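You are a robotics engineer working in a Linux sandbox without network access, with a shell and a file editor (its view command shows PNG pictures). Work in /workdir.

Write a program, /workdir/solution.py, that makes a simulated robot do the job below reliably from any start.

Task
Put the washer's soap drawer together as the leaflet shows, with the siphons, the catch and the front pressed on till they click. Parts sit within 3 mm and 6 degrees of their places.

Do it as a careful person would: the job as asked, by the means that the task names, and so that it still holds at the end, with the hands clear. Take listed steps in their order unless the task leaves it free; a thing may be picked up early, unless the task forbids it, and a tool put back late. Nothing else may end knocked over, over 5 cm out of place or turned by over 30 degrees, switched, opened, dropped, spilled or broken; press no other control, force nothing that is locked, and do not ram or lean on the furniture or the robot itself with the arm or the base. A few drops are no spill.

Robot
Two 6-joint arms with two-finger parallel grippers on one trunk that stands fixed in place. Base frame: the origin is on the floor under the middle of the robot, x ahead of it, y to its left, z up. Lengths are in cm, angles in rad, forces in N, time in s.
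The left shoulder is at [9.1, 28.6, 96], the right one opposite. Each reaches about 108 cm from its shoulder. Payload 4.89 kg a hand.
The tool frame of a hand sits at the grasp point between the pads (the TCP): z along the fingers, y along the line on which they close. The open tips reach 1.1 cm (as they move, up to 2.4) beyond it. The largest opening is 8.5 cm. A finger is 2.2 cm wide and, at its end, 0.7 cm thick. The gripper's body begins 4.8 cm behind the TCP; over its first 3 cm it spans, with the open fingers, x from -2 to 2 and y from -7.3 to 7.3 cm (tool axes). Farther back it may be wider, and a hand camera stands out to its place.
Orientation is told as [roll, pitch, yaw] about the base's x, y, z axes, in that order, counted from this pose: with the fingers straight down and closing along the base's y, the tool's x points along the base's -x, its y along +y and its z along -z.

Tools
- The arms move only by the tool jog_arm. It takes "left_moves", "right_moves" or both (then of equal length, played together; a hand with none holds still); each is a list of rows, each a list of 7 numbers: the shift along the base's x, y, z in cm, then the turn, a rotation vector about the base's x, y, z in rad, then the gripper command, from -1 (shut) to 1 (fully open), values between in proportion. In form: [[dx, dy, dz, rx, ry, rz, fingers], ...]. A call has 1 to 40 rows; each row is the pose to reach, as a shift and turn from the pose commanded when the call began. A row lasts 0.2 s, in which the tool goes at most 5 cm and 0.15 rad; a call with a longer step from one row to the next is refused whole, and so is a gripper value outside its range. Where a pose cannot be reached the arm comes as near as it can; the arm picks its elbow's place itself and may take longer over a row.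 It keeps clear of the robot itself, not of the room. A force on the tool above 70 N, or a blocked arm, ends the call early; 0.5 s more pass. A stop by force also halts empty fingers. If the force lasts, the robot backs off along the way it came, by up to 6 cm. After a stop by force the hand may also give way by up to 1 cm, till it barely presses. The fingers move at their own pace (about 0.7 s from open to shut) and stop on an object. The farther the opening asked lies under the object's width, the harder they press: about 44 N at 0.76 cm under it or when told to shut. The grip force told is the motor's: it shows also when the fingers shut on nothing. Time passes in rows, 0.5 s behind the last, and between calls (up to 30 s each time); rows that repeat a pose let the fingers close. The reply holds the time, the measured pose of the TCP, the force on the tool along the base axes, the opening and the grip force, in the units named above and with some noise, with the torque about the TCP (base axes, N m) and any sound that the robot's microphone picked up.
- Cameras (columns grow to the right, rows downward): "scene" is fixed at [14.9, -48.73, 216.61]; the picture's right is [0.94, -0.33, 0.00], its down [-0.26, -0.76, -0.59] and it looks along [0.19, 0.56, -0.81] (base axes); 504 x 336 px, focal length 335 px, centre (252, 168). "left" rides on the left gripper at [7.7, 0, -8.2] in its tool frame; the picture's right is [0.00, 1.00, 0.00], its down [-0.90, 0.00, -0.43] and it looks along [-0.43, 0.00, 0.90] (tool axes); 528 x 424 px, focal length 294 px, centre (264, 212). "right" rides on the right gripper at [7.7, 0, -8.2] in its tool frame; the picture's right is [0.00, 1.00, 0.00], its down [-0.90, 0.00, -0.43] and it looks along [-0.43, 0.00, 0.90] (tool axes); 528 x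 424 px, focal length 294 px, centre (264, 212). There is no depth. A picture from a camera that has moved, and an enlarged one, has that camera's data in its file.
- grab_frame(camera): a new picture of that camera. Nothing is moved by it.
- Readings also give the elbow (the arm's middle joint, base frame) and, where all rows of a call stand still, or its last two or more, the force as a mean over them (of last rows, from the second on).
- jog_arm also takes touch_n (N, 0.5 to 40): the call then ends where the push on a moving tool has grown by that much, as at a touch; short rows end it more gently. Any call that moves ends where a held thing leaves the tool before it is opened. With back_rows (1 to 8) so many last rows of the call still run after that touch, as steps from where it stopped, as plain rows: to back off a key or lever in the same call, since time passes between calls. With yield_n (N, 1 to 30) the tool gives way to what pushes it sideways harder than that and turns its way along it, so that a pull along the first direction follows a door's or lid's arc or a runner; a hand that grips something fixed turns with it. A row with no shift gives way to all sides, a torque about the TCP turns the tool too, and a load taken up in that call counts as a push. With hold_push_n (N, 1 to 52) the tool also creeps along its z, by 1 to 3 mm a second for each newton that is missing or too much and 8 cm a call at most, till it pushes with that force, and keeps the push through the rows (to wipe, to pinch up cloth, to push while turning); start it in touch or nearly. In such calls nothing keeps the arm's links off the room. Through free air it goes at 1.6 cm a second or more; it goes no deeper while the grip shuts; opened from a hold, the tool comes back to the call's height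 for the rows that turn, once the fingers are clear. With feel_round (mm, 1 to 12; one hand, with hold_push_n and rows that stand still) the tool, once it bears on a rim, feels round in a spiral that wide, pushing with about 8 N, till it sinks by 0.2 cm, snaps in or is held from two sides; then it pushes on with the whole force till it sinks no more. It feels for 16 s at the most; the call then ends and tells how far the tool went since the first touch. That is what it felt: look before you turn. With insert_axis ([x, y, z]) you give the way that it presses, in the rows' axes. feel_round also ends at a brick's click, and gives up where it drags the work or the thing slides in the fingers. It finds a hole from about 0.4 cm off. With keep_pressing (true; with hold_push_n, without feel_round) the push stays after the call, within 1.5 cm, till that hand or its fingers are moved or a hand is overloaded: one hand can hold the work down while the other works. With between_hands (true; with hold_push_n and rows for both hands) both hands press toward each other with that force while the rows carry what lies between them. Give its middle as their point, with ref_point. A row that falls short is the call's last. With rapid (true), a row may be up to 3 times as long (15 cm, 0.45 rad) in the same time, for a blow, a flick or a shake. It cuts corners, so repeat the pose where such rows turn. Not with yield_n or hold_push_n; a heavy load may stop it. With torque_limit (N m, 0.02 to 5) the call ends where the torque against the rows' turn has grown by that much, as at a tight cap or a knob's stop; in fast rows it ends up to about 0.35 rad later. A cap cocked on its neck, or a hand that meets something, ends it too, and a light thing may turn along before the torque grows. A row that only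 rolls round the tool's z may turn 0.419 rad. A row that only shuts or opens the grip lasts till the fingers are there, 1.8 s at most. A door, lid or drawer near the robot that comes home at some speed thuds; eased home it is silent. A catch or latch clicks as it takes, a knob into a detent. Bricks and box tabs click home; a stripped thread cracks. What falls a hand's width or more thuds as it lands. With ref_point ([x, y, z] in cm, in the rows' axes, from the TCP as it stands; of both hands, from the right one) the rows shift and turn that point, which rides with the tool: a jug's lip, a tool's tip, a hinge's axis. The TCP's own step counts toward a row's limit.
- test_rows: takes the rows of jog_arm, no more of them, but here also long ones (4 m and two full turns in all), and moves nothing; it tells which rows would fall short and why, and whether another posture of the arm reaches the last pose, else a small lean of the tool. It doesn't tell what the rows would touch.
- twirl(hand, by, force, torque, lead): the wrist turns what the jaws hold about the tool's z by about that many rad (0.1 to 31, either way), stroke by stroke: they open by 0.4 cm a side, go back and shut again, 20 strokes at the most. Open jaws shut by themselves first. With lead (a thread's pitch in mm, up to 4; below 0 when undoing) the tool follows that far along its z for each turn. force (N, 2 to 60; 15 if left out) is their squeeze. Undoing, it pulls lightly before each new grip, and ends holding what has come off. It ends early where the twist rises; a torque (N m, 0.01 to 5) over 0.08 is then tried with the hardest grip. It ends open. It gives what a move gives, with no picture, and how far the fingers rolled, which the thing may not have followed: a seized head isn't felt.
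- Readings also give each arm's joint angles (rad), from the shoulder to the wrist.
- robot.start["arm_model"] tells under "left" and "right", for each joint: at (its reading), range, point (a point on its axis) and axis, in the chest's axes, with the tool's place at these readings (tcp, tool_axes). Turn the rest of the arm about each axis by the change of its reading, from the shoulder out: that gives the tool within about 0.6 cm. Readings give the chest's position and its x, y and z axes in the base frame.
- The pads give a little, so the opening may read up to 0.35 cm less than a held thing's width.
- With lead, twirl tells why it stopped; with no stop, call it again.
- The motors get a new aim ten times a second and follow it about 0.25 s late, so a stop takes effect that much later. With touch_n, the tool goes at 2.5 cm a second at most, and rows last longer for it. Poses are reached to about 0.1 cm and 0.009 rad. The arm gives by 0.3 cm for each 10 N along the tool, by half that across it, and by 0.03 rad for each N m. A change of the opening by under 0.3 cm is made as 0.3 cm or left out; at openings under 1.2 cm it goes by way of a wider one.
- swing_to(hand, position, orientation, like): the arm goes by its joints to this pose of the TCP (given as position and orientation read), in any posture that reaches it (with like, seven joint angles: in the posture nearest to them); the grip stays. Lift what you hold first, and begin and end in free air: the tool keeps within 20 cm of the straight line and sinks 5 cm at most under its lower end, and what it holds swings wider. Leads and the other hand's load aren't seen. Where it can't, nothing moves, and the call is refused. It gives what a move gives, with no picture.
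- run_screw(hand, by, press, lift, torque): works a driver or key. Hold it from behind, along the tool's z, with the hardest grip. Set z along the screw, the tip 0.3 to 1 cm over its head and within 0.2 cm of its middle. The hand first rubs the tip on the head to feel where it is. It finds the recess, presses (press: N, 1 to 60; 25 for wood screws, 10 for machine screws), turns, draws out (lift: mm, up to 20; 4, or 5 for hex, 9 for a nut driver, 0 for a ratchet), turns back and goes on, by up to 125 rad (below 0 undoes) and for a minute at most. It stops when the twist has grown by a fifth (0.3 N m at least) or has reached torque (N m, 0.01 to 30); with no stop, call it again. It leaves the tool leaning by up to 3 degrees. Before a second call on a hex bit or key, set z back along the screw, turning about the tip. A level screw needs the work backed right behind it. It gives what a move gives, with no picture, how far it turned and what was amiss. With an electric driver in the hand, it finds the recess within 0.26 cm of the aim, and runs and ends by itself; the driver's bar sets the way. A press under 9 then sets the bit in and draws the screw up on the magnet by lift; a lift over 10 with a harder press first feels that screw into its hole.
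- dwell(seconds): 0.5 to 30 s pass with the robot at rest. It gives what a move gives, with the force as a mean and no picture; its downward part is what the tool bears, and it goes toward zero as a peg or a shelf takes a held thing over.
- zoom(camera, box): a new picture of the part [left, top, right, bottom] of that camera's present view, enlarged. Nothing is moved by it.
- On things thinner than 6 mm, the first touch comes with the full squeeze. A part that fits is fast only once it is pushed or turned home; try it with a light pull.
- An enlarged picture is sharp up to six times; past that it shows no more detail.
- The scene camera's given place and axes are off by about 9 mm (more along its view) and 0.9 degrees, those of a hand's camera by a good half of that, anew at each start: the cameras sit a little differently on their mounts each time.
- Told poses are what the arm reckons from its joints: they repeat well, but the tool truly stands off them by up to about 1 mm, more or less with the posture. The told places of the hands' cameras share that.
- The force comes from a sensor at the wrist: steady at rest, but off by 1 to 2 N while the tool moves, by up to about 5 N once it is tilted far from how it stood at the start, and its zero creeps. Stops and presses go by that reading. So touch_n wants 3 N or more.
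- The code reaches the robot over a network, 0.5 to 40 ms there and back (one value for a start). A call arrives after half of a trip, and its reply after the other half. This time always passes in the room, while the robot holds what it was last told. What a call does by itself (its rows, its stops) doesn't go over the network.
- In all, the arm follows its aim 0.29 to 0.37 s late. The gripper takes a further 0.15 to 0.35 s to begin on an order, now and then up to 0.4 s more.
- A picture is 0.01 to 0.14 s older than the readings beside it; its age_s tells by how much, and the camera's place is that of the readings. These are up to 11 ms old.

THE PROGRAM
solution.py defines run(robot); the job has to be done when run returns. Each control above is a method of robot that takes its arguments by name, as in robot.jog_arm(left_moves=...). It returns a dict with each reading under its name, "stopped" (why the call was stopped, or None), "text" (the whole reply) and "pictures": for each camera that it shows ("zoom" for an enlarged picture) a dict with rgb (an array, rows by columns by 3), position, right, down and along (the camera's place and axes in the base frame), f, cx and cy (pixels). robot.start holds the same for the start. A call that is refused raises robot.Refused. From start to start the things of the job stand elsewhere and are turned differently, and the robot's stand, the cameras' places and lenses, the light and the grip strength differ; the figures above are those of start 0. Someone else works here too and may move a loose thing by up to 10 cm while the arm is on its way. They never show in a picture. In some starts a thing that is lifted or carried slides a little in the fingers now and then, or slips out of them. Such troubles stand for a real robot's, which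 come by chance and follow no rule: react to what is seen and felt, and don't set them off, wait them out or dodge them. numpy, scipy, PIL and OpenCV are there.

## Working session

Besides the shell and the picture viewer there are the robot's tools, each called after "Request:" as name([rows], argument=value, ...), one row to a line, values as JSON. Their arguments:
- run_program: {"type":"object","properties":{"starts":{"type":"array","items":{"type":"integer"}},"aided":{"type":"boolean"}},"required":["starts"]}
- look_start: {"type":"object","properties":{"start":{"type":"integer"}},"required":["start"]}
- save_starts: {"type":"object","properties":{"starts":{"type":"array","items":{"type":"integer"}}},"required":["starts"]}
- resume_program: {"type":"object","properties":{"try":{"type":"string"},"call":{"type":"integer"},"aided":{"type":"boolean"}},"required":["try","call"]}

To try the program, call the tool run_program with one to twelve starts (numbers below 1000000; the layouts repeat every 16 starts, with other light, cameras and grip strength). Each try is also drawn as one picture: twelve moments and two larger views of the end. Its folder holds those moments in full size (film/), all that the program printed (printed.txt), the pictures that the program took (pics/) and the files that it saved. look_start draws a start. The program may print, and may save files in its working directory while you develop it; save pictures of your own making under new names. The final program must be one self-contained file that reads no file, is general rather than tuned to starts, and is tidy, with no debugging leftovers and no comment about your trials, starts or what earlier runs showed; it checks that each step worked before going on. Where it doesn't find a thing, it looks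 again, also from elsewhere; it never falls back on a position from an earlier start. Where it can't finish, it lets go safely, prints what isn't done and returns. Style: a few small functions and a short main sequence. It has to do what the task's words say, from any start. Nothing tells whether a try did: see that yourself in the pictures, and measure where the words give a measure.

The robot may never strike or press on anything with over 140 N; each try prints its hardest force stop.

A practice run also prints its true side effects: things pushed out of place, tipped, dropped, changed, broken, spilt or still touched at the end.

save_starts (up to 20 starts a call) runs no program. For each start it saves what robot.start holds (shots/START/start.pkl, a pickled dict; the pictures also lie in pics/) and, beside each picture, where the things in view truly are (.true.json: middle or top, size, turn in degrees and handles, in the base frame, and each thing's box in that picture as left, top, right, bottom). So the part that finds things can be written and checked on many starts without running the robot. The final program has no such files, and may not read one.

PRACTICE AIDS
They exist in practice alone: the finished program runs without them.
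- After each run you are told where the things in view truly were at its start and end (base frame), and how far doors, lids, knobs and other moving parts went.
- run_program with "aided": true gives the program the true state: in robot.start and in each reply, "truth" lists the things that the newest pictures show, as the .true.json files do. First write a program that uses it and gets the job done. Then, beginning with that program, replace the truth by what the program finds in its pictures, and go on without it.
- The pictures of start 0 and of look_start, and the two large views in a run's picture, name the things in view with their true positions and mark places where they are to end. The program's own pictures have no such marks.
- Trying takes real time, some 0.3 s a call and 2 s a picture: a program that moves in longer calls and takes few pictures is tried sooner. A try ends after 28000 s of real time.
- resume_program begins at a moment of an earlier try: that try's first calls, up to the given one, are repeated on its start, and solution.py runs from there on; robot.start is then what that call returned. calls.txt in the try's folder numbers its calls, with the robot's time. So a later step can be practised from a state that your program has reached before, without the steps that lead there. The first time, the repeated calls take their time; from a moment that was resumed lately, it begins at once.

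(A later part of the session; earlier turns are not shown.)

```bash
cd /workdir; ls; ls dev; wc -l dev/[a-g]_*.py; cat dev/build.sh; ls runs | tail -20
```

```text
dev
pics
runs
shots
solution.py
start0
a_geom.py
b_things.py
base.py
build.sh
c_vision.py
cal005.pkl
cheat.py
collect.py
d_hand.py
drop.py
droptub.py
dsum.py
e_bench.py
edit.py
f_plan.py
fitdims.py
g_steps.py
hook.py
look.py
m1.py
m2.py
m3.py
m4.py
m5.py
m6.py
m7.py
meas.py
mont.py
p2.py
psim.py
quick.py
rect.py
second.py
sol.py
sum.py
t1.py
t2.py
t3.py
t4.py
t5.py
t6.py
t7.py
t8.py
t9.py
tr.py
u1.py
u2.py
util.py
v1.py
v2.py
v3.py
v4.py
v5.py
v6.py
  167 dev/a_geom.py
  145 dev/b_things.py
  201 dev/c_vision.py
  163 dev/d_hand.py
  192 dev/e_bench.py
  119 dev/f_plan.py
  246 dev/g_steps.py
 1233 total
#!/bin/bash
# usage: build.sh [dev]  -> solution.py ; dev appends debug hooks
cd /workdir
cat dev/[a-h]_*.py > dev/sol.py
cp dev/sol.py solution.py
for h in "$@"; do cat dev/$h.py >> solution.py; done
026_start241
026_start242
026_start243
026_start247
026_start250
026_start251
026_start253
026_start255
027_start256
027_start259
027_start261
027_start271
028_start256
028_start261
028_start274
028_start276
028_start279
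028_start281
028_start283
028_start286
```

```bash
cd /workdir; cat dev/a_geom.py dev/b_things.py dev/c_vision.py
```

```text
"""Puts a washer's soap drawer together as its leaflet shows.

Every thing is known by its shape and colour. The hand cameras find it, and the edges of
its shape are fitted to enlarged pictures: on the table, in the fingers and in the tub.
Lengths are in cm, angles in rad; a pose is a 4 x 4 matrix.
"""
import re
from collections import namedtuple
from dataclasses import dataclass, replace
from functools import lru_cache
from itertools import product

import cv2
import numpy as np
from numpy.linalg import inv, norm
from scipy.spatial import ConvexHull, KDTree
from scipy.spatial.transform import Rotation

X, Y, Z = np.eye(3)


class Trouble(Exception):
    """A step did not work; the text says why."""


class Lost(Trouble):
    """A thing was sought all over the table in vain."""


# ---------------------------------------------------------------- poses and shapes

def pose(position=(0, 0, 0), turn=(0, 0, 0)):
    """A pose from a position and a rotation vector or matrix."""
    result = np.eye(4)
    result[:3, 3] = position
    result[:3, :3] = turn if np.ndim(turn) == 2 else Rotation.from_rotvec(turn).as_matrix()
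    return result


def place(frame, points):
    return np.asarray(points, float) @ frame[:3, :3].T + frame[:3, 3]


def raised(frame, height):
    return pose(height * Z) @ frame


def spun(frame, count):
    """A pose, turned about its own z in so many equal steps."""
    return frame @ np.array([pose(turn=2 * np.pi * k / count * Z) for k in range(count)])


def turn_of(frame):
    return Rotation.from_matrix(frame[:3, :3]).as_rotvec()


def wrap(angle):
    return (angle + np.pi) % (2 * np.pi) - np.pi


def unit(vectors):
    return vectors / np.maximum(norm(vectors, axis=-1, keepdims=True), 1e-9)


def dot(a, b):
    return (a * b).sum(-1)


def gap(a, b):
    """Distance and angle between two poses."""
    return norm(a[:3, 3] - b[:3, 3]), norm(turn_of(inv(a) @ b))


def spread(spots, distance):
    """The spots, without those that lie within a distance of one taken before."""
    taken = []
    for spot in spots:
        if all(norm(spot - earlier) > distance for earlier in taken):
            taken.append(spot)
    return taken


def box(xs, ys, zs, rounding=0.0):
    spans = [(min(s) + rounding, max(s) - rounding) for s in (xs, ys, zs)]
    return np.array(list(product(*spans))), rounding


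def prism(outline, axis, ends, rounding=0.0):
    """A convex outline, drawn out along an axis (0 for x, 1 for y), and thickened by `rounding`."""
    corners = [np.insert(np.array(p, float), axis, e) for p in outline for e in ends]
    return np.array(corners), rounding


def lathe(profile, x=0.0, y=0.0):
    ring = np.exp(2j * np.pi * np.arange(32) / 32)
    return np.array([(x + r * p.real, y + r * p.imag, z) for r, z in profile for p in ring]), 0.0


class Shape:
    """A union of convex blocks, each given as its corners and the radius of its edges."""

    def __init__(self, blocks, spacing=0.12):
        self.corners = np.vstack([c + r * np.sign(c - c.mean(0)) for c, r in blocks])
        self.middle = (self.corners.min(0) + self.corners.max(0)) / 2
        self.radius = norm(self.corners - self.middle, axis=1).max()
        self.faces, samples = [], []
        for corners, rounding in blocks:
            hull = ConvexHull(corners)
            faces = hull.equations
            self.faces.append(np.unique(faces.round(5), axis=0) - [0, 0, 0, 0.7 * rounding])
            for (i, k), j in np.ndenumerate(hull.neighbors):
                if j > i and faces[i, :3] @ faces[j, :3] < 0.9999:
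                    a, b = corners[np.delete(hull.simplices[i], k)]
                    count = max(1, int(norm(b - a) / spacing))
                    rest = np.r_[unit(b - a), faces[i, :3], faces[j, :3], rounding]
                    samples += [np.r_[a + (b - a) * (n + 0.5) / count, rest] for n in range(count)]
        self.samples = np.array(samples)

    def resting(self, up, yaw, spot):
        """The pose in which the shape lies on a spot, with its direction `up` on top."""
        where = pose(turn=yaw * Z) @ pose(turn=Rotation.align_vectors(Z, up)[0].as_matrix())
        where[:3, 3] = spot - place(where, self.middle)
        return raised(where, spot[2] - place(where, self.corners)[:, 2].min())

    def meets(self, other, frame, margin):
        """Whether another shape, at a pose in this one's frame, comes within a margin of it."""
        if norm(place(frame, other.middle) - self.middle) > self.radius + other.radius:
            return False
        return (self.holds(place(frame, other.samples[:, :3]), margin).any()
                or other.holds(place(inv(frame), self.samples[:, :3]), margin).any())

    def holds(self, points, margin=0.0):
        """Which points lie inside the shape, or within a margin of it."""
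        return np.any([(points @ f[:, :3].T + f[:, 3] < margin).all(1) for f in self.faces], 0)

    def hides(self, eye, points, beyond=1.0, margin=0.0):
        """Which lines of sight, drawn out to `beyond` times their length, meet the shape."""
        rays, hidden = points - eye, np.zeros(len(points), bool)
        aside = norm(np.cross(unit(rays), self.middle - eye), axis=1)
        close = np.flatnonzero(aside < self.radius + 2 * margin)
        for batch, f in product(np.array_split(close, len(close) // 5000 + 1), self.faces):
            slope = f[:, :3] @ rays[batch].T + 1e-12
            at = (margin - f[:, :3] @ eye - f[:, 3])[:, None] / slope
            enter = np.where(slope < 0, at, 0).max(0)
            hidden[batch] |= enter < np.where(slope > 0, at, beyond).min(0).clip(max=beyond)
        return hidden

    def edges(self, eye, up, outline_only, stride=1):
        """The edge points that an eye sees, the way across each edge (off the shape, or off
        its upper face) and whether that way leaves a face that looks up."""
        point, along, one, other, rounding = np.split(self.samples[::stride], [3, 6, 9, 12], axis=1)
        swap = (one @ up < other @ up)[:, None]
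        upper, lower = np.where(swap, other, one), np.where(swap, one, other)
        sees_upper, sees_lower = dot(upper, point - eye) < 0, dot(lower, point - eye) < 0
        contour = (sees_upper != sees_lower)[:, None]
        across = unit(np.cross(along, point - eye))
        across *= np.sign(dot(across, np.where(contour, upper, -upper) + lower))[:, None]
        outward = np.where(contour, across, unit(upper + lower))
        point = point + outward * rounding
        keep = contour[:, 0].copy()
        if not outline_only:
            keep |= sees_upper & sees_lower & (dot(upper, lower) < 0.8) & (rounding[:, 0] < 0.3)
            for way in (upper - lower, lower - upper):   # where two blocks join there is no edge
                keep[keep] = ~self.holds((point + 0.1 * way)[keep], 0.0)
        beyond = 4.0 if outline_only else 1.0
        keep[keep] = ~self.hides(eye, (point + 0.03 * outward)[keep], beyond)
        return point[keep], across[keep], (sees_upper & (upper @ up > 0.8))[keep]


# ---------------------------------------------------------------- the things of the job

def both(block, axis=1):
    """A block and its mirror image."""
    return [block, (block[0] * (1 - 2 * np.eye(3)[axis]), block[1])]


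def tub_shape():
    """Origin under the middle of the rim, x toward the end that takes the front."""
    blocks = [box((-12, 12), (-7.35, 7.35), (0, 0.4)),
              lathe([(0.6, 0.4), (0.6, 3.5), (0.46, 3.65)], -7, 4.8),
              lathe([(0.45, 0.4), (0.45, 3.5), (0.31, 3.65)], -2.5, 0),
              box((-11, -8.4), (-1.4, 1.4), (0.4, 3.7)),
              box((-10.3, -9.1), (-0.4, 0.4), (3.7, 4.95)),
              box((12.39, 12.79), (-4.5, 4.5), (0, 3.96))]
    blocks += both(box((11.7, 12), (-7.35, 7.35), (0, RIM), 0.05), axis=0)
    for y in (2.4, 7.2):
        blocks += both(box((-12, 12), (y - 0.15, y + 0.15), (0, RIM), 0.05))
    return Shape(blocks, spacing=0.3)


class FingerMarks:
    """The lines on the wide-open fingertips along which a grey area meets the black."""
    middle = np.zeros(3)
    GREY = np.array([np.linspace((1.1, y, -2.3), (1.1, y, 0), 20) for y in (-4.67, 4.67)])
    LINES = [((1.1, 4.41, -2.4), (1.1, 4.41, 0.3), -Y), ((1.1, 4.925, -2.4), (1.1, 4.925, 0.1), Y),
             ((-1.1, 4.26, -2.2), (-1.1, 4.26, 0.3), X), ((-0.4, 4.26, 1.12), (0.4, 4.26, 1.12), -Z),
             ((1.1, 4.5, -2.62), (1.1, 4.85, -2.62), -Z)]

    def edges(self, eye, up, outline_only):
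        points, across = [], []
        for (a, b, darker), side in product(np.array(self.LINES), ([1, 1, 1], [1, -1, 1])):
            line = np.linspace(a, b, 12) * side
            normal = unit(np.cross((b - a) * side, line - eye))
            points += list(line)
            across += list(normal * np.sign(normal @ (darker * side))[:, None])
        return np.array(points), np.array(across), np.ones(len(points), bool)


RIM = 4.9
PLATE = Shape([box((-0.15, 0.15), (-2.19, 2.19), (0, 4.4)),
               box((-0.6, 0.6), (-1.4, 1.4), (4.2, 5.8), 0.16)])
GRILLE = Shape([box((-2.95, 2.95), (-2.19, 2.19), (0, 0.4)),
                box((-1.4, 1.4), (-0.6, 0.6), (0.2, 2.6), 0.16)])
CATCH = Shape([box((-2.43, -0.13), (-0.95, 0.95), (0, 1.6)),
               prism([(-0.2, 0.08), (2.35, 0.08), (2.35, 0.62), (-0.2, 1.32)], 1, (-0.87, 0.87), 0.08)])
FRONT = Shape([box((-0.7, 0.6), (-8.5, 8.5), (0, 6.8), 0.05),
               box((-1.55, -0.6), (-8.5, 8.5), (4.95, 6.8), 0.05),
               *both(box((-1.55, -0.6), (3.55, 8.5), (0, 6.8), 0.05)),
               box((0, 1.6), (-4.5, 4.5), (2.9, 3.9), 0.42)], spacing=0.2)
TRAY = Shape([*both(box((10.6, 11), (-10.8, 10.8), (0, 1.4), 0.14), axis=0),
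              *both(box((-9.8, 9.8), (11.6, 12), (0, 1.4), 0.14))], spacing=0.3)
RACK = Shape([box((-0.65, 0.65), (-2.5, 2.5), (0, 1.4))], spacing=0.3)
GUIDES = Shape([box((x - 0.6, x + 0.6), (y - 0.55, y + 0.55), (0.4, 4.6))
                for x, y in ((2, 2.4), (2, 7.2), (-3, -2.4), (-3, -7.2))])   # the plates' ribs
LEAFLET = Shape([prism([(13, 0), (60, 0), (60, 28), (28, 28)], 1, (-26, 26))], spacing=1.0)

# Where the pads may close on a thing: a point, the line through it along which they close,
# the width there, and how far the fingertips should reach past the point.
Pinch = namedtuple("Pinch", "point axis width bite")


@dataclass(eq=False)
class Thing:
    name: str
    shape: Shape
    colour: tuple = None     # hue, its tolerance (degrees), least saturation; None if white
    spins: int = 1           # in how many turns about its z it is the same
    pinches: tuple = ()
    rests: tuple = ()        # the ways up in which it may be let go, in groups, the best first
    seat: np.ndarray = None  # its pose in the tub
    entry: float = 0.0       # how far above the seat it first meets the tub
    top: tuple = None        # where it is pressed
    clicks: bool = False
    proof: float = 0.5       # the share of its edges that must be seen to believe in it


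def siphon(name, tube, colour, x, y):
    shape = Shape([lathe([(tube, 0.3), (tube, 5.2), (tube - 0.2, 5.4)]),
                   lathe([(tube + 0.4, 0), (tube + 0.4, 0.15), (tube, 0.4)])])
    pinches = [Pinch((0, 0, 4), Y, 2 * tube, 1.2), Pinch((0, 0, 2.2), Y, 2 * tube, 0.6),
               Pinch((0, 0, 4.9), Y, 2 * tube, 0.29), Pinch((0, 0, 2.7), Z, 5.4, 0.6)]
    return Thing(name, shape, colour, 32, pinches, [[Z], [(1, 0, -0.08)]],
                 pose((x, y, 0.4)), 3.25, (0, 0, 5.4), True)


def plate(name, colour, x, y):
    pinches = [Pinch((0, 0, 5.3), Y, 2.8, 0.6), Pinch((0, 0, 5.3), X, 1.2, 0.6),
               *(Pinch((0, 0, z), Y, 4.38, 0.6) for z in (3, 0.6)),
               *(Pinch((0, y, 2), X, 0.3, 0.9) for y in (-1.5, 1.5)),
               *(Pinch((x, 0, 2.9), Z, 5.8, 0.6) for x in (-0.2, 0.2))]
    return Thing(name, PLATE, colour, 2, pinches,
                 [[(1, 0, 0.1)], [(1, 0, -0.8), (0.4, 1, 0), (0.4, -1, 0)]],
                 pose((x, y, 0.4)), 4.5, (0, 0, 5.8), proof=0.42)


FINGERS = Thing("fingers", FingerMarks())
TUB = Thing("tub", tub_shape(), pinches=[
    *(Pinch((x, y, 4.2), Y, 0.3, 0.9) for x, y in product((3, -8, 8), (-7.2, 7.2))),
    *(Pinch((-11.85, y, 4.2), X, 0.3, 0.9) for y in (-4.8, 4.8))])
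PARTS = [
    siphon("green siphon", 0.95, (125, 22, 0.27), -7, 4.8),
    siphon("blue siphon", 0.8, (222, 14, 0.3), -2.5, 0),
    plate("teal baffle", (177, 18, 0.35), 2, 4.8),
    plate("orange gate", (25, 13, 0.5), -3, -4.8),
    Thing("grille", GRILLE, (264, 25, 0.12), 2,
          [Pinch((0, 0, 1.8), Y, 1.2, 0.9), Pinch((0, 0, 1.8), X, 2.8, 0.6),
           Pinch((0, 0, 0.2), X, 5.9, 0.6), Pinch((0, 0, 0.2), Y, 4.38, 0.6)],
          [[Z], [(0, 0.4, 1), (0.4, 0, 1)], [(0, 1.2, 1), (1.2, 0, 1)],
           [(0, 0.81, -0.59), (0.82, 0, -0.58)], [-Z]],
          pose((8.7, 0, 3.5)), 1.4, (0, 0, 2.6)),
    Thing("catch", CATCH, (352, 23, 0.08), 1,
          [Pinch((-1.28, 0, 1.2), Y, 1.9, 0.6), Pinch((-1.28, 0, 0.3), Y, 1.9, 0.6),
           *(Pinch((0, y, 0.5), X, 4.86, 0.6) for y in (0, -0.5, 0.5)),
           Pinch((-1.9, 0, 0.8), Z, 1.6, 0.6)],
          [[Z], [(0, 0.6, 1), (0, -0.6, 1)], [Y, -Y, X, (-1, 0, 0.3)],
           [(0, 1, -0.45), (0, -1, -0.45), (1, 0, -0.33)], [(-0.26, 0, -0.97)]],
          pose((-8.42, 0, 3.7)), 1.35, (-1.28, 0, 1.6), True),
    Thing("front", FRONT, None, 1,
          [Pinch((-0.48, -0.8, 6.1), X, 2.15, 0.9),
           *(Pinch((-0.48, y, z), X, 2.15, 0.6) for y, z in product((-7, 7), (1.4, 5.4))),
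           *(Pinch((-0.48, y, 3.4), Z, 6.8, 0.6) for y in (-6.5, 6.5))],
          [[Z], [Y, -Y], [X, (-1, 0, 0.3), (-1, 0, -0.3), -Z]],
          pose((13.62, 0, 0)), RIM, (-0.48, 0, 6.8), True, 0.66),
]


def tip_depth(width):
    """How far the fingertips reach beyond the TCP at an opening."""
    return np.sqrt(5.75 ** 2 - (width / 2 - 0.55) ** 2) - 3.3


@lru_cache(maxsize=None)
def gripper_shape(width, whole=False):
    """Pads, fingers and linkage in the tool frame; the whole has palm, wrist and camera too."""
    y, z = width / 2, tip_depth(width)
    finger = [(y + 0.7, z - 0.5), (y + 1.2, z - 1.1), (y + 1.6, z - 3.8), (y + 0.1, z - 3.8)]
    links = [(y + 0.1, z - 3.9), (y + 1.8, z - 3.6), (y + 3.1, z - 5.3), (6.5, -9), (0.6, -8)]
    blocks = (both(box((-1.1, 1.1), (y, y + 0.75), (z - 3.75, z)))
              + both(prism(finger, 0, (-0.9, 0.9))) + both(prism(links, 0, (-1.9, 1.9))))
    body = [box((-3.8, 3.8), (-4.3, 4.3), (-18, -7.6)), box((-6, 6), (-6, 6), (-30, -18)),
            box((5, 10.3), (-2.5, 2.5), (-11, -7))]
    return Shape(blocks + body * whole, spacing=0.5)


# ---------------------------------------------------------------- seeing

CELL = 0.3
# A fitted pose, the share of its edge points that were seen, how many there were, and the
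# lesser of the shares seen of its lengthwise and of its crosswise edges.
Fit = namedtuple("Fit", "pose support count weakest")


class View:
    """A picture, the pose of its camera, and the shapes known to stand in its way."""

    def __init__(self, picture, camera, blockers=()):
        self.rgb = cv2.GaussianBlur(picture["rgb"].astype(np.float32), (0, 0), 0.6)
        self.hsv = cv2.cvtColor(self.rgb, cv2.COLOR_RGB2HSV)
        self.camera, self.eye, self.blockers = camera, camera[:3, 3], list(blockers)
        self.f, self.centre = picture["f"], np.array([picture["cx"], picture["cy"]]) - 0.5
        self.size = np.array(self.rgb.shape[1::-1])

    def pixels(self, points):
        seen = place(inv(self.camera), points)
        return self.f * seen[..., :2] / np.maximum(seen[..., 2:], 0.1) + self.centre

    def point_at(self, pixel, height):
        ray = np.insert((pixel - self.centre) / self.f, 2, 1, axis=-1) @ self.camera[:3, :3].T
        return self.eye + ray * (height - self.eye[2]) / np.minimum(ray[..., 2:], -1e-3)

    def read(self, image, points):
        """An image's values at a 2-D array of points; NaN outside the picture."""
        return cv2.remap(image, self.pixels(points).astype(np.float32), None, cv2.INTER_LINEAR,
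                         borderValue=(np.nan,) * 4)

    def shows(self, points, beyond=1.0):
        """Which points lie in the picture with no known shape before them (or `beyond` them)."""
        pixels = self.pixels(points)
        shown = ((pixels > 5) & (pixels < self.size - 5)).all(1)
        for shape, frame in self.blockers:
            back = inv(frame)
            shown[shown] = ~shape.hides(place(back, self.eye), place(back, points[shown]),
                                        beyond, 0.1)
        return shown


def likeness(hsv, colour):
    """How well pixels match a part's colour, from 0 to 1. In glare a colour turns paler, and
    toward yellow, cyan or magenta."""
    hue, tolerance, saturation = colour
    glare = 0.3 * ((hsv[..., 2] - 235) / 15).clip(0, 1)
    drift = glare * np.clip(60 - hue % 120, -20, 40)
    off = abs((hsv[..., 0] - hue - drift + 180) % 360 - 180) - abs(drift)
    return (((tolerance - off) / 6 + 0.5).clip(0, 1) * (hsv[..., 2] > 20)
            * ((hsv[..., 1] - saturation * (1 - glare)) / 0.2).clip(0, 1))


def trace(view, points, across, falling, colour, reach):
    """Seeks the edge across each point. Gives its distance and its weight, 0 if none is seen.

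    A coloured part's edge must lead out of its colour, a `falling` one into the darker."""
    step = np.maximum(norm(points - view.eye, axis=1) / view.f, reach / 12)
    count = int(np.clip(reach / step.mean(), 3, 12))
    ticks = np.arange(-count - 4, count + 5)
    rgb = view.read(view.rgb, points[:, None] + (step[:, None] * across)[:, None] * ticks[:, None])
    change = rgb[:, 2:-4] - rgb[:, 4:-2]
    if colour:
        inside = likeness(cv2.cvtColor(np.nan_to_num(rgb), cv2.COLOR_RGB2HSV), colour)
        strength, gate = norm(change, axis=2), (1.5 * (inside[:, :-6] - inside[:, 6:])).clip(0, 1)
    else:
        strength, gate = np.where(falling[:, None], change.mean(2), abs(change.mean(2))), 1.0
    strength, gate = np.nan_to_num([strength.clip(0), gate * np.ones_like(strength)])
    before, here, after = strength[:, :-2], strength[:, 1:-1], strength[:, 2:]
    merit = np.sqrt(here) * gate[:, 1:-1] * (here >= before) * (here > after)
    best = np.arange(len(points)), (merit * np.exp(-(ticks[4:-4] / count) ** 2)).argmax(1)
    shift = (after - before)[best] / np.maximum(2 * (2 * here - before - after)[best], 1e-6)
    weight = ((merit[best] ** 2 - 3) / 12).clip(0, 1)
    return (ticks[4:-4][best[1]] + shift.clip(-1, 1)) * step, weight


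def refine(thing, guess, views, doubt, reaches=(0.6, 0.4, 0.25, 0.15, 0.1)):
    """Fits a thing's edges to the views, near a guess that is good to `doubt` (shifts and turns
    about the thing's own axes)."""
    middle, change, where = thing.shape.middle, np.zeros(6), guess
    prior = np.diag(1 / np.square([*doubt[:5], 1e-4 if thing.spins > 2 else doubt[5]]))
    for reach in reaches:
        rows, misses, weights, slack = [], [], [], []
        for view in views:
            points, across, falling = thing.shape.edges(
                place(inv(where), view.eye), where[2, :3], bool(thing.colour))
            shown = view.shows(place(where, points))
            if shown.sum() < 12:
                continue
            points, across = points[shown], across[shown]
            miss, weight = trace(view, place(where, points), across @ where[:3, :3].T,
                                 falling[shown], thing.colour, reach)
            rows += list(np.c_[across, np.cross(points - middle, across)])
            misses, weights = np.r_[misses, miss], np.r_[weights, weight]
            slack = np.r_[slack, 0.02 + 0.6 * norm(place(where, points) - view.eye, axis=1) / view.f]
        if not rows:
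            return Fit(guess, 0.0, 0, 1.0)
        rows, step = np.array(rows), np.zeros(6)
        for scale in reach * np.array([1, 0.6, 0.4, 0.25, 0.15, 0.15]):
            trust = weights / (1 + ((misses - rows @ step) / scale) ** 2) ** 2
            trust *= 30 / len(rows) / (0.1 * reach) ** 2
            step = np.linalg.solve(rows.T * trust @ rows + prior,
                                   rows.T * trust @ misses - prior @ change)
        change += step
        where = guess @ pose(middle + change[:3], change[3:]) @ pose(-middle)
    seen, crosswise = (weights > 0.3) & (abs(misses - rows @ step) < slack), np.less(*abs(rows.T[:2]))
    weakest = min((seen[some].sum() + 6) / (some.sum() + 6) for some in (crosswise, ~crosswise))
    return Fit(where, seen.mean(), len(rows), weakest)


def grid(ticks):
    """A level square of points."""
    return np.stack(np.meshgrid(ticks, ticks, 0, indexing="ij"), -1)[:, :, 0]


def slope_maps(view, thing, centre, half):
    """Lays a view flat round a centre. Tells for 16 directions where the thing may end that way."""
    image = 100 * likeness(view.hsv, thing.colour) if thing.colour else view.rgb.mean(2)
    ticks = np.arange(-2 * half, 2 * half + 1) * CELL / 2
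    points = centre + grid(ticks)
    flat = view.read(image.astype(np.float32), points)
    flat[~view.shows(points.reshape(-1, 3), 1 if thing.colour else 4).reshape(flat.shape)] = np.nan
    flat = cv2.GaussianBlur(flat, (0, 0), 0.8)
    along_x, along_y = np.nan_to_num(np.gradient(flat))
    maps = []
    for angle in np.arange(16) * np.pi / 8:
        fall = -along_x * np.cos(angle) - along_y * np.sin(angle)
        aside = abs(along_x * np.sin(angle) - along_y * np.cos(angle))
        near = cv2.dilate(((fall - 1.5 * aside) / 8).clip(0, 1).astype(np.float32), np.ones((3, 3)))
        maps.append(cv2.GaussianBlur(near, (0, 0), 1.2)[::2, ::2])
    return [maps[k] - (maps[k - 4] + maps[k - 12]) / 2 for k in range(16)]


def guesses(thing, view, ups, spot, span, count):
    """The poses that match best, of a thing that lies within `span` of a spot and on its level,
    with one of `ups` on top."""
    shape, found, levels, floor = thing.shape, [], {}, spot[2]
    rim, half = int(1.6 * shape.radius / CELL), int(span / CELL)
    for up, yaw in product(ups, np.arange(0, 2 * np.pi, 0.6 / shape.radius)):
        where = shape.resting(up, yaw, spot)
        points, across, falling = shape.edges(place(inv(where), view.eye), where[2, :3],
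                                              bool(thing.colour), 2 if thing.colour else 3)
        keep = np.flatnonzero(falling | bool(thing.colour) | (not falling.any()))
        keep = keep[::len(keep) // 80 + 1]
        points, beside = place(where, points[keep]), place(where, (points + 0.1 * across)[keep])
        level = floor + round(2 * (np.median(points[:, 2]) - floor)) / 2
        if level not in levels:
            levels[level] = slope_maps(view, thing, np.r_[spot[:2], level], half + rim)
        points, beside = [view.point_at(view.pixels(p), level) for p in (points, beside)]
        ways = np.rint(np.arctan2(*(beside - points).T[1::-1]) * 8 / np.pi).astype(int)
        cells = (np.rint((points - spot)[:, :2] / CELL).astype(int) + rim).clip(0, 2 * rim)
        score = sum(levels[level][way][i:i + 2 * half + 1, j:j + 2 * half + 1]
                    for way, (i, j) in zip(ways, cells)) / len(ways)
        where[:2, 3] += (np.array(np.unravel_index(score.argmax(), score.shape)) - half) * CELL
        found.append((score.max(), where))
    best = []
    for _, where in sorted(found, key=lambda entry: -entry[0]):
        if len(best) < count and all(gap(where, b)[0] > 3 or gap(where, b)[1] > 0.4 for b in best):
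            best.append(where)
    return best


def weigh(thing, where, views):
    """The evidence for a pose: the edge points seen, less those missed. Also the share seen."""
    fits = [refine(thing, where, [view], [0.3] * 3 + [0.01] * 3, (0.25, 0.15, 0.1)) for view in views]
    seen = sum(fit.support * fit.count for fit in fits)
    count = max(sum(fit.count for fit in fits), 40 * thing.shape.radius)
    return 2 * seen - count, min(seen / count, 1.5 * np.mean([fit.weakest for fit in fits]))


def blobs(thing, view, height):
    """The middles of the patches that have a part's colour and size, the largest first."""
    mask = (likeness(view.hsv, thing.colour) > 0.5).astype(np.uint8)
    _, _, stats, middles = cv2.connectedComponentsWithStats(mask)
    spots = view.point_at(middles[1:], height)
    areas = stats[1:, cv2.CC_STAT_AREA] * (norm(spots - view.eye, axis=1) / view.f) ** 2
    return [spots[k] for k in np.argsort(-areas) if 0.7 < areas[k] < 60][:20]


class Room:
    """How far the points round the tub are from anything that does not look like bare table."""
    HALF, STEP = 50, 0.5

    def __init__(self, view, tub):
        self.points = tub[:3, 3] + grid(np.arange(-self.HALF, self.HALF, self.STEP))
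        red, green, blue = np.log(view.read(cv2.medianBlur(view.rgb, 5), self.points) + 1).T
        tint = np.array([green - (red + blue) / 2, (red - blue) / 3, green / 12]).T
        covered = TUB.shape.hides(place(inv(tub), view.eye),
                                  place(inv(tub), self.points.reshape(-1, 3)), margin=1.0)
        covered = covered.reshape(red.shape)
        beside_tub = (cv2.dilate(covered.astype(np.uint8), np.ones((17, 17))) > 0) & ~covered
        bare = norm(tint - np.nanmedian(tint[beside_tub], 0), axis=2) < 0.075
        bare = cv2.medianBlur((covered | bare).astype(np.uint8), 5)
        self.clearance = cv2.distanceTransform(bare, cv2.DIST_L2, 5) * self.STEP

    def under(self, shape, where):
        """The least clearance under a shape."""
        cells = np.rint((place(where, shape.samples[:, :3]) - self.points[0, 0]) / self.STEP)
        return self.clearance[tuple(cells[:, :2].astype(int).clip(0, len(self.points) - 1).T)].min()
```

```bash
cd /workdir; cat dev/d_hand.py dev/e_bench.py
```

```text
# ---------------------------------------------------------------- the arms

DOWN = np.diag([-1.0, 1.0, -1.0])   # the tool's axes at zero roll, pitch and yaw
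OPEN = 8.52
ARM_LENGTH, WRIST_AHEAD, WRIST_ASIDE, WRIST_BACK = 81.6, 10.0, 13.4, 24.2


def tool_pose(position, angles):
    return pose(position, Rotation.from_euler("xyz", angles).as_matrix() @ DOWN)


def camera_pose(picture):
    axes = np.transpose([picture[key] for key in ("right", "down", "along")])
    return pose(picture["position"], Rotation.from_matrix(axes).as_matrix())


def backed(tool, distance):
    return tool @ pose(-distance * Z)


class Hand:
    """An arm with its gripper and camera. `load` is the thing held, `grip` its pose in the tool
    and `thickness` the opening at which it was taken."""

    def __init__(self, robot, side, sounds):
        start = robot.start
        self.robot, self.side, self.lens = robot, side, start["pictures"][side]
        self.base = np.add(start["chest position"], start["arm_model"][side]["point"][0])
        self.opening, self.sounds, self.balance = OPEN, sounds, np.ones(3)
        self.load, self.grip, self.thickness = None, None, 0.0
        self.note(start)
        self.mount = self.told_mount = inv(self.tool) @ camera_pose(self.lens)

    def note(self, reply):
        self.tool = tool_pose(reply[self.side + "_position"], reply[self.side + "_orientation"])
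        self.width = reply[self.side + "_grip_width"]
        self.sounds += re.findall("snap|pop", str(reply.get("heard")))

    def picture(self, points=None):
        """A new picture; if points are given, enlarged so that it just holds them."""
        if points is None:
            picture = self.robot.grab_frame(camera=self.side)["pictures"][self.side]
        else:
            view = View(self.lens, self.tool @ self.mount)
            pixels = view.pixels(points).clip(0, view.size)
            half = view.size * np.clip((np.ptp(pixels, axis=0) / view.size).max(), 1 / 6, 0.99) / 2
            middle = ((pixels.min(0) + pixels.max(0)) / 2).clip(half, view.size - half)
            part = np.r_[middle - half, middle + half].tolist()
            picture = self.robot.zoom(camera=self.side, box=part)["pictures"]["zoom"]
        self.tool = camera_pose(picture) @ inv(self.told_mount)
        return picture

    def calibrate(self):
        """Finds from its wide-open fingers how the camera truly sits, and how it tints grey.
        Tells whether that worked."""
        view, doubt = View(self.picture(), self.mount), [1] * 3 + [0.02] * 3
        aside, ahead = np.linspace(-1, 1, 5), np.linspace(-2.4, 2.4, 9)
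        best, *others = sorted((refine(FINGERS, pose(shift), [view], doubt, (0.4, 0.3, 0.2, 0.1))
                                for shift in product(aside, aside, ahead)),
                               key=lambda fit: -fit.support)
        rival = next(fit for fit in others if gap(fit.pose, best.pose)[0] > 0.2)
        if best.support < max(0.6, 1.15 * rival.support):
            return False
        fingers = refine(FINGERS, best.pose, [view], doubt, (0.15, 0.1, 0.06, 0.04, 0.03)).pose
        grey = np.nanmean(view.read(view.rgb, place(fingers, FingerMarks.GREY)), (0, 1))
        self.mount, self.balance = inv(fingers) @ self.mount, grey.max() / grey
        return True

    def wrist(self, tools):
        return tools[..., :3, 3] - WRIST_BACK * tools[..., :3, 2] - self.base

    def bearing(self, tools):
        """The direction in which the arm points at these poses."""
        x, y, _ = np.moveaxis(self.wrist(tools), -1, 0)
        return np.arctan2(y, x) + np.sign(self.base[1]) * np.arcsin(WRIST_ASIDE / np.hypot(x, y))

    def spare(self, tools):
        """How much farther the arm could stretch at these poses."""
        angle = self.bearing(tools)
        normal = np.stack([-np.sin(angle), np.cos(angle), 0 * angle], -1)
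        arm = self.wrist(tools) - WRIST_AHEAD * unit(np.cross(tools[..., :3, 2], normal))
        return ARM_LENGTH - norm(np.cross(arm, normal), axis=-1)

    def nearer(self, tool, spare=0.8):
        """A pose in free air, drawn toward the robot till it is in reach."""
        while self.spare(tool) < spare:
            tool = pose(0.3 * unit((self.base - tool[:3, 3]) * (X + Y))) @ tool
        return tool

    def strain(self, tools, most_lean):
        """How awkward these poses are for the arm; infinite for those that it should not take."""
        lean, spare = np.arccos(-tools[..., 2, 2].clip(-1, 1)), self.spare(tools)
        twist = abs(wrap(np.arctan2(-tools[..., 0, 1], tools[..., 1, 1]) - self.bearing(tools)))
        across = -np.sign(self.base[1]) * (self.wrist(tools) + self.base)[..., 1]
        able = ((lean < most_lean) & (abs(tools[..., 2, 1]) < 0.45) & (twist < 2.8)
                & (spare > 0.3) & (across < 24))
        return np.where(able, lean + 2 * lean ** 2 + 0.1 * twist ** 2 + (1.8 - spare).clip(0), np.inf)

    def path(self, start, goal, step=np.inf, turn=0.13):
        """Poses from one to another, turning the way round that the wrist allows."""
        ends = []
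        for tool in (start, goal):
            roll, pitch, yaw = Rotation.from_matrix(tool[:3, :3] @ DOWN).as_euler("xyz")
            ends.append([*tool[:3, 3], roll, pitch,
                         self.bearing(tool) + wrap(yaw - self.bearing(tool))])
        count = int(max(gap(start, goal)[0] / step, norm(np.diff(ends, axis=0)[0, 3:]) / turn)) + 1
        return [tool_pose(v[:3], v[3:]) for v in np.linspace(*ends, count + 1)[1:]]

    def rows(self, tools):
        rows, turn = [], np.zeros(3)
        for tool in tools:
            short = turn_of(tool @ inv(self.tool))
            turn = min(short, short - 2 * np.pi * unit(short), key=lambda way: norm(way - turn))
            rows.append([*(tool - self.tool)[:3, 3], *turn, min(2 * self.opening / OPEN - 1, 1)])
        return {self.side + "_moves": np.array(rows).tolist()}

    def reaches(self, *tools):
        """Whether the arm can go from here through these poses."""
        way = [t for a, b in zip((self.tool, *tools), tools) for t in self.path(a, b, turn=0.8)]
        return "fall short" not in self.robot.test_rows(**self.rows(way))["text"]

    def jog(self, tools, **options):
        """Plays poses as rows. Tells whether they ended early, as `options` may ask for."""
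        reply = self.robot.jog_arm(**self.rows(tools), **options)
        self.note(reply)
        if self.load and (self.width < self.thickness / 3 or "left the tool" in reply["text"]):
            name, self.load = self.load.name, None
            raise Trouble(f"the {name} slipped out of the fingers")
        if "out of reach" in reply["text"] and gap(self.tool, tools[-1])[0] > 0.5:
            raise Trouble(f"the {self.side} arm does not reach")
        if reply["stopped"] and not options:
            raise Trouble(reply["stopped"])
        return bool(reply["stopped"])

    def move(self, goal, step=3.0, **options):
        """Goes straight to a pose and comes to rest. Tells whether it touched on the way."""
        for _ in range(4):
            tools = [self.nearer(t, 0.1) for t in self.path(self.tool, goal, step, 0.1)] + [goal]
            touched = self.jog(tools[:28], **options)
            if touched or len(tools) <= 28:
                return touched
        raise Trouble(f"the {self.side} arm does not get there")

    def settle(self, goal, point=(0, 0, 0)):
        """Goes to a pose nearby, minding most where a point of the tool's frame comes to lie."""
        self.move(goal, 0.8)
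        for _ in range(6):
            miss = place(goal, point) - place(self.tool, point)
            if norm(miss[:2]) > 0.04:
                self.jog([pose(miss) @ self.tool] * 2)

    def fingers(self, opening):
        if abs(opening - self.opening) > 0.05:
            self.opening = opening
            self.jog([self.tool] * 2)

    def release(self):
        """Opens just enough to let go, and draws back."""
        self.load = None
        self.fingers(self.width + SLACK)
        self.move(self.nearer(backed(self.tool, 4)), 1.0)


# ---------------------------------------------------------------- finding things

LOOKOUTS = [(80, -1), (78, -30), (78, 30), (60, 20), (60, -20), (92, 40), (92, -40),
            (68, 55), (68, -55)]
TABLE_HEIGHT = 74.0   # roughly; it is measured once the tub is found
STEEP, ASLANT = 0.2, -0.25   # the tool's pitch for a look from above and from the side
LOOSE, STANDING = [1, 1, 0.5, 0.15, 0.15, 0.15], [1, 1, 0.3, 0.004, 0.004, 0.1]
FINE = (0.6, 0.4, 0.25, 0.15, 0.1, 0.06)
ALL_WAYS = [up for up in product((-1, 0, 1), repeat=3) if any(up)]


class Bench:
    """The two hands, and what is known of the table and the things on it."""

    def __init__(self, robot):
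        self.where, self.done, self.sounds = {}, [], []
        self.hands = [Hand(robot, side, self.sounds) for side in ("left", "right")]
        self.leaflet, self.daring, self.jammed = None, 0.0, False

    @property
    def table(self):
        return self.where[TUB][2, 3] if TUB in self.where else TABLE_HEIGHT

    @property
    def clicked(self):
        return self.sounds[-1:] == ["snap"]

    def things(self):
        """The poses of all known things, loose, fitted or held."""
        return {**self.where, **{part: self.where[TUB] @ part.seat for part in self.done},
                **{hand.load: hand.tool @ hand.grip for hand in self.hands if hand.load}}

    def shapes_besides(self, thing):
        return [(other.shape, at) for other, at in self.things().items() if other is not thing]

    def middle(self, thing):
        return place(self.where[thing], thing.shape.middle)

    def hand_for(self, spot):
        return self.hands[int(spot[1] < 0)]

    def other(self, hand):
        return self.hands[1 - self.hands.index(hand)]

    def use(self, spot):
        """The hand on the side of a spot. The other one makes way."""
        hand = self.hand_for(spot)
        self.park(self.other(hand))
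        return hand

    def park(self, hand):
        self.travel(hand, tool_pose((48, 1.3 * hand.base[1], self.table + 30), (0, 0, 0)))

    def travel(self, hand, goal):
        """Takes a hand and its load up, over all that stands on the table, and down to a pose."""
        points = gripper_shape(0, True).corners
        if hand.load:
            points = np.vstack([points, place(hand.grip, hand.load.shape.corners)])
        hang = max(-(points @ t[2, :3]).min() for t in [hand.tool] + hand.path(hand.tool, goal))
        tops = [place(at, shape.corners)[:, 2].max() for shape, at in self.shapes_besides(hand.load)]
        height = max(tops, default=self.table) + 1.2 + hang
        way = [hand.nearer(raised(t, max(height - t[2, 3], 0))) for t in (hand.tool, goal)]
        for tool, step in zip(way + [goal], (1.5, 2.5, 1.5)):
            if not np.allclose(hand.tool, tool, atol=0.2) or gap(hand.tool, tool)[1] > 0.02:
                hand.move(tool, step)

    def look_at(self, spot, swing=0.0, pitch=STEEP, distance=43):
        """Turns a hand's camera on a spot, from high above and clear of the fingers."""
        hand = self.use(spot)
        tool = tool_pose((0, 0, 0), (0, pitch, swing))
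        tool[:3, 3] = np.r_[spot[:2], self.table + 2] - place(tool @ hand.mount, (0, -4, distance))
        self.travel(hand, hand.nearer(tool))
        hand.fingers(OPEN)
        return hand

    def view(self, hand, thing, points=None):
        """A hand's view of a thing, in which all else that is known counts as in the way."""
        picture = hand.picture(points)
        if thing.colour:
            picture = {**picture, "rgb": (picture["rgb"] * hand.balance).clip(max=255)}
        fingers = gripper_shape(round(hand.width, 1)), hand.tool
        return View(picture, hand.tool @ hand.mount, [fingers, *self.shapes_besides(thing)])

    def close_up(self, hand, thing, margin=0.8):
        corners = place(self.things()[thing], thing.shape.corners)
        return self.view(hand, thing, np.vstack([corners + d for d in cube(margin)]))


def on_table(spot):
    return 35 < spot[0] < 112 and abs(spot[1]) < 75


def cube(half):
    return box(*[(-half, half)] * 3)[0]


def ways_up(thing):
    return [Z] + [up for group in thing.rests for up in group if up is not Z]


def suspects(bench, thing, view):
    """The spots in a wide view at which a thing may be, the likeliest first."""
    floor, centre = bench.table + 0.2, view.point_at(view.size / 2, bench.table)
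    areas = [(spot, 3, 2) for spot in blobs(thing, view, floor + 2)] if thing.colour else [(centre, 32, 8)]
    fits = [refine(thing, guess, [view], LOOSE) for spot, span, count in areas if on_table(spot)
            for guess in guesses(thing, view, ways_up(thing), np.r_[spot[:2], floor], span, count)]
    fits.sort(key=lambda fit: (0.3 - fit.support) * fit.count)
    spots = [place(fit.pose, thing.shape.middle) for fit in fits
             if fit.support > (0.15 if thing.colour else 0.3)]
    return spread(filter(on_table, spots), 4)[:3]


def is_borne(bench, thing, where):
    """Whether a thing at a pose would rest on the table, or on something known."""
    height = place(where, thing.shape.corners)[:, 2].min() - bench.table
    return height > -1 and (height < 1.8 or any(thing.shape.meets(shape, inv(where) @ at, 0.6)
                                                for shape, at in bench.shapes_besides(thing)))


def recognise(bench, thing, views, spot):
    """The pose near a spot that explains the views best, or None. The thing is first taken to
    rest on the table; if a part fits badly so, to lean on something or to lie on top of it."""
    found, stages = [(-np.inf, 0.0, None)], [(ways_up(thing), 0.2)]
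    for lift in (0.2, 2.4, 4.6) if thing in PARTS else ():
        if lift < 1 or any(shape.holds(place(inv(at), [[*spot[:2], bench.table + lift - 1]]), 3)
                           for shape, at in bench.shapes_besides(thing)):
            stages.append((ALL_WAYS, lift))
    for ups, lift in stages:
        poses = [refine(thing, guess, views, LOOSE).pose for view in views
                 for guess in guesses(thing, view, ups, np.r_[spot[:2], bench.table + lift], 6, 5)]
        found += [(*weigh(thing, where, views), where) for where in poses
                  if is_borne(bench, thing, where)]
        _, support, best = max(found, key=lambda entry: entry[0])
        if support > 0.7:
            break
    return best if support > thing.proof else None


def examine(bench, thing, spot, again=False):
    """Looks at a spot from three sides, or along the channels if it lies at the tub; `again`,
    from other sides. If the thing is there, notes its pose and says so."""
    looks = [(-0.55, ASLANT), (0, STEEP), (0.55, ASLANT)]
    if again:
        looks = [(-1.2, 0, 36), (0, ASLANT, 36), (1.2, 0, 36)]
    elif thing.colour and (abs(place(inv(bench.where[TUB]), spot)[:2]) < (13, 11)).all():
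        along = np.arctan2(*bench.where[TUB][1::-1, 0])
        looks = [(along, 0, 28), (wrap(along + np.pi / 2), STEEP, 28), (wrap(along + np.pi), 0, 28)]
    corners = spot + cube(0.7 * thing.shape.radius + 2)
    views = [bench.view(bench.look_at(spot, *look), thing, corners) for look in looks]
    where = recognise(bench, thing, views, spot)
    if where is None:
        return False
    if where[2, 2] > 0.997:
        level = pose(place(where, thing.shape.middle), np.cross(where[:3, 2], Z))
        where = refine(thing, level @ pose(-level[:3, 3]) @ where, views, STANDING).pose
    bench.where[thing] = where
    return True


def find(bench, thing, *near):
    """Looks for a thing near the spots given, and then from one lookout after the other."""
    examined = []
    for lookout in [*near, *LOOKOUTS]:
        for spot in suspects(bench, thing, bench.view(bench.look_at(lookout), thing)):
            visits = sum(norm(spot - earlier) < 3 for earlier in examined)
            if visits < 2 and examine(bench, thing, spot, visits > 0):
                return
            examined.append(spot)
    raise Lost(f"the {thing.name} is nowhere to be seen")


def track(bench, hand, thing, views):
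    """Adds a close view of a thing at rest to `views`, and fits the thing to them all."""
    views.append(bench.close_up(hand, thing))
    doubt = STANDING if bench.where[thing][2, 2] > 0.999 else LOOSE
    last = refine(thing, bench.where[thing], views[-1:], doubt)
    if last.count > 25 and min(last.support, last.weakest) < thing.proof / 2:
        raise Trouble(f"the {thing.name} is not where it was")
    bench.where[thing] = refine(thing, bench.where[thing], views, doubt, FINE).pose


def track_load(bench, hand, axis):
    """Measures anew how the load sits in the fingers, which close along an axis of it.
    Here the palest tint of its colour counts, so that a face in glare is not missed."""
    view, doubt = bench.close_up(hand, hand.load), np.r_[0.11 - 0.1 * axis, 0.003 + 0.03 * axis]
    load = replace(hand.load, colour=hand.load.colour and (*hand.load.colour[:2], 0.08))
    fit = refine(load, hand.tool @ hand.grip, [view], doubt, FINE)
    if fit.support < load.proof / 2:
        raise Trouble(f"the {load.name} has shifted in the fingers")
    hand.grip = inv(hand.tool) @ fit.pose
```

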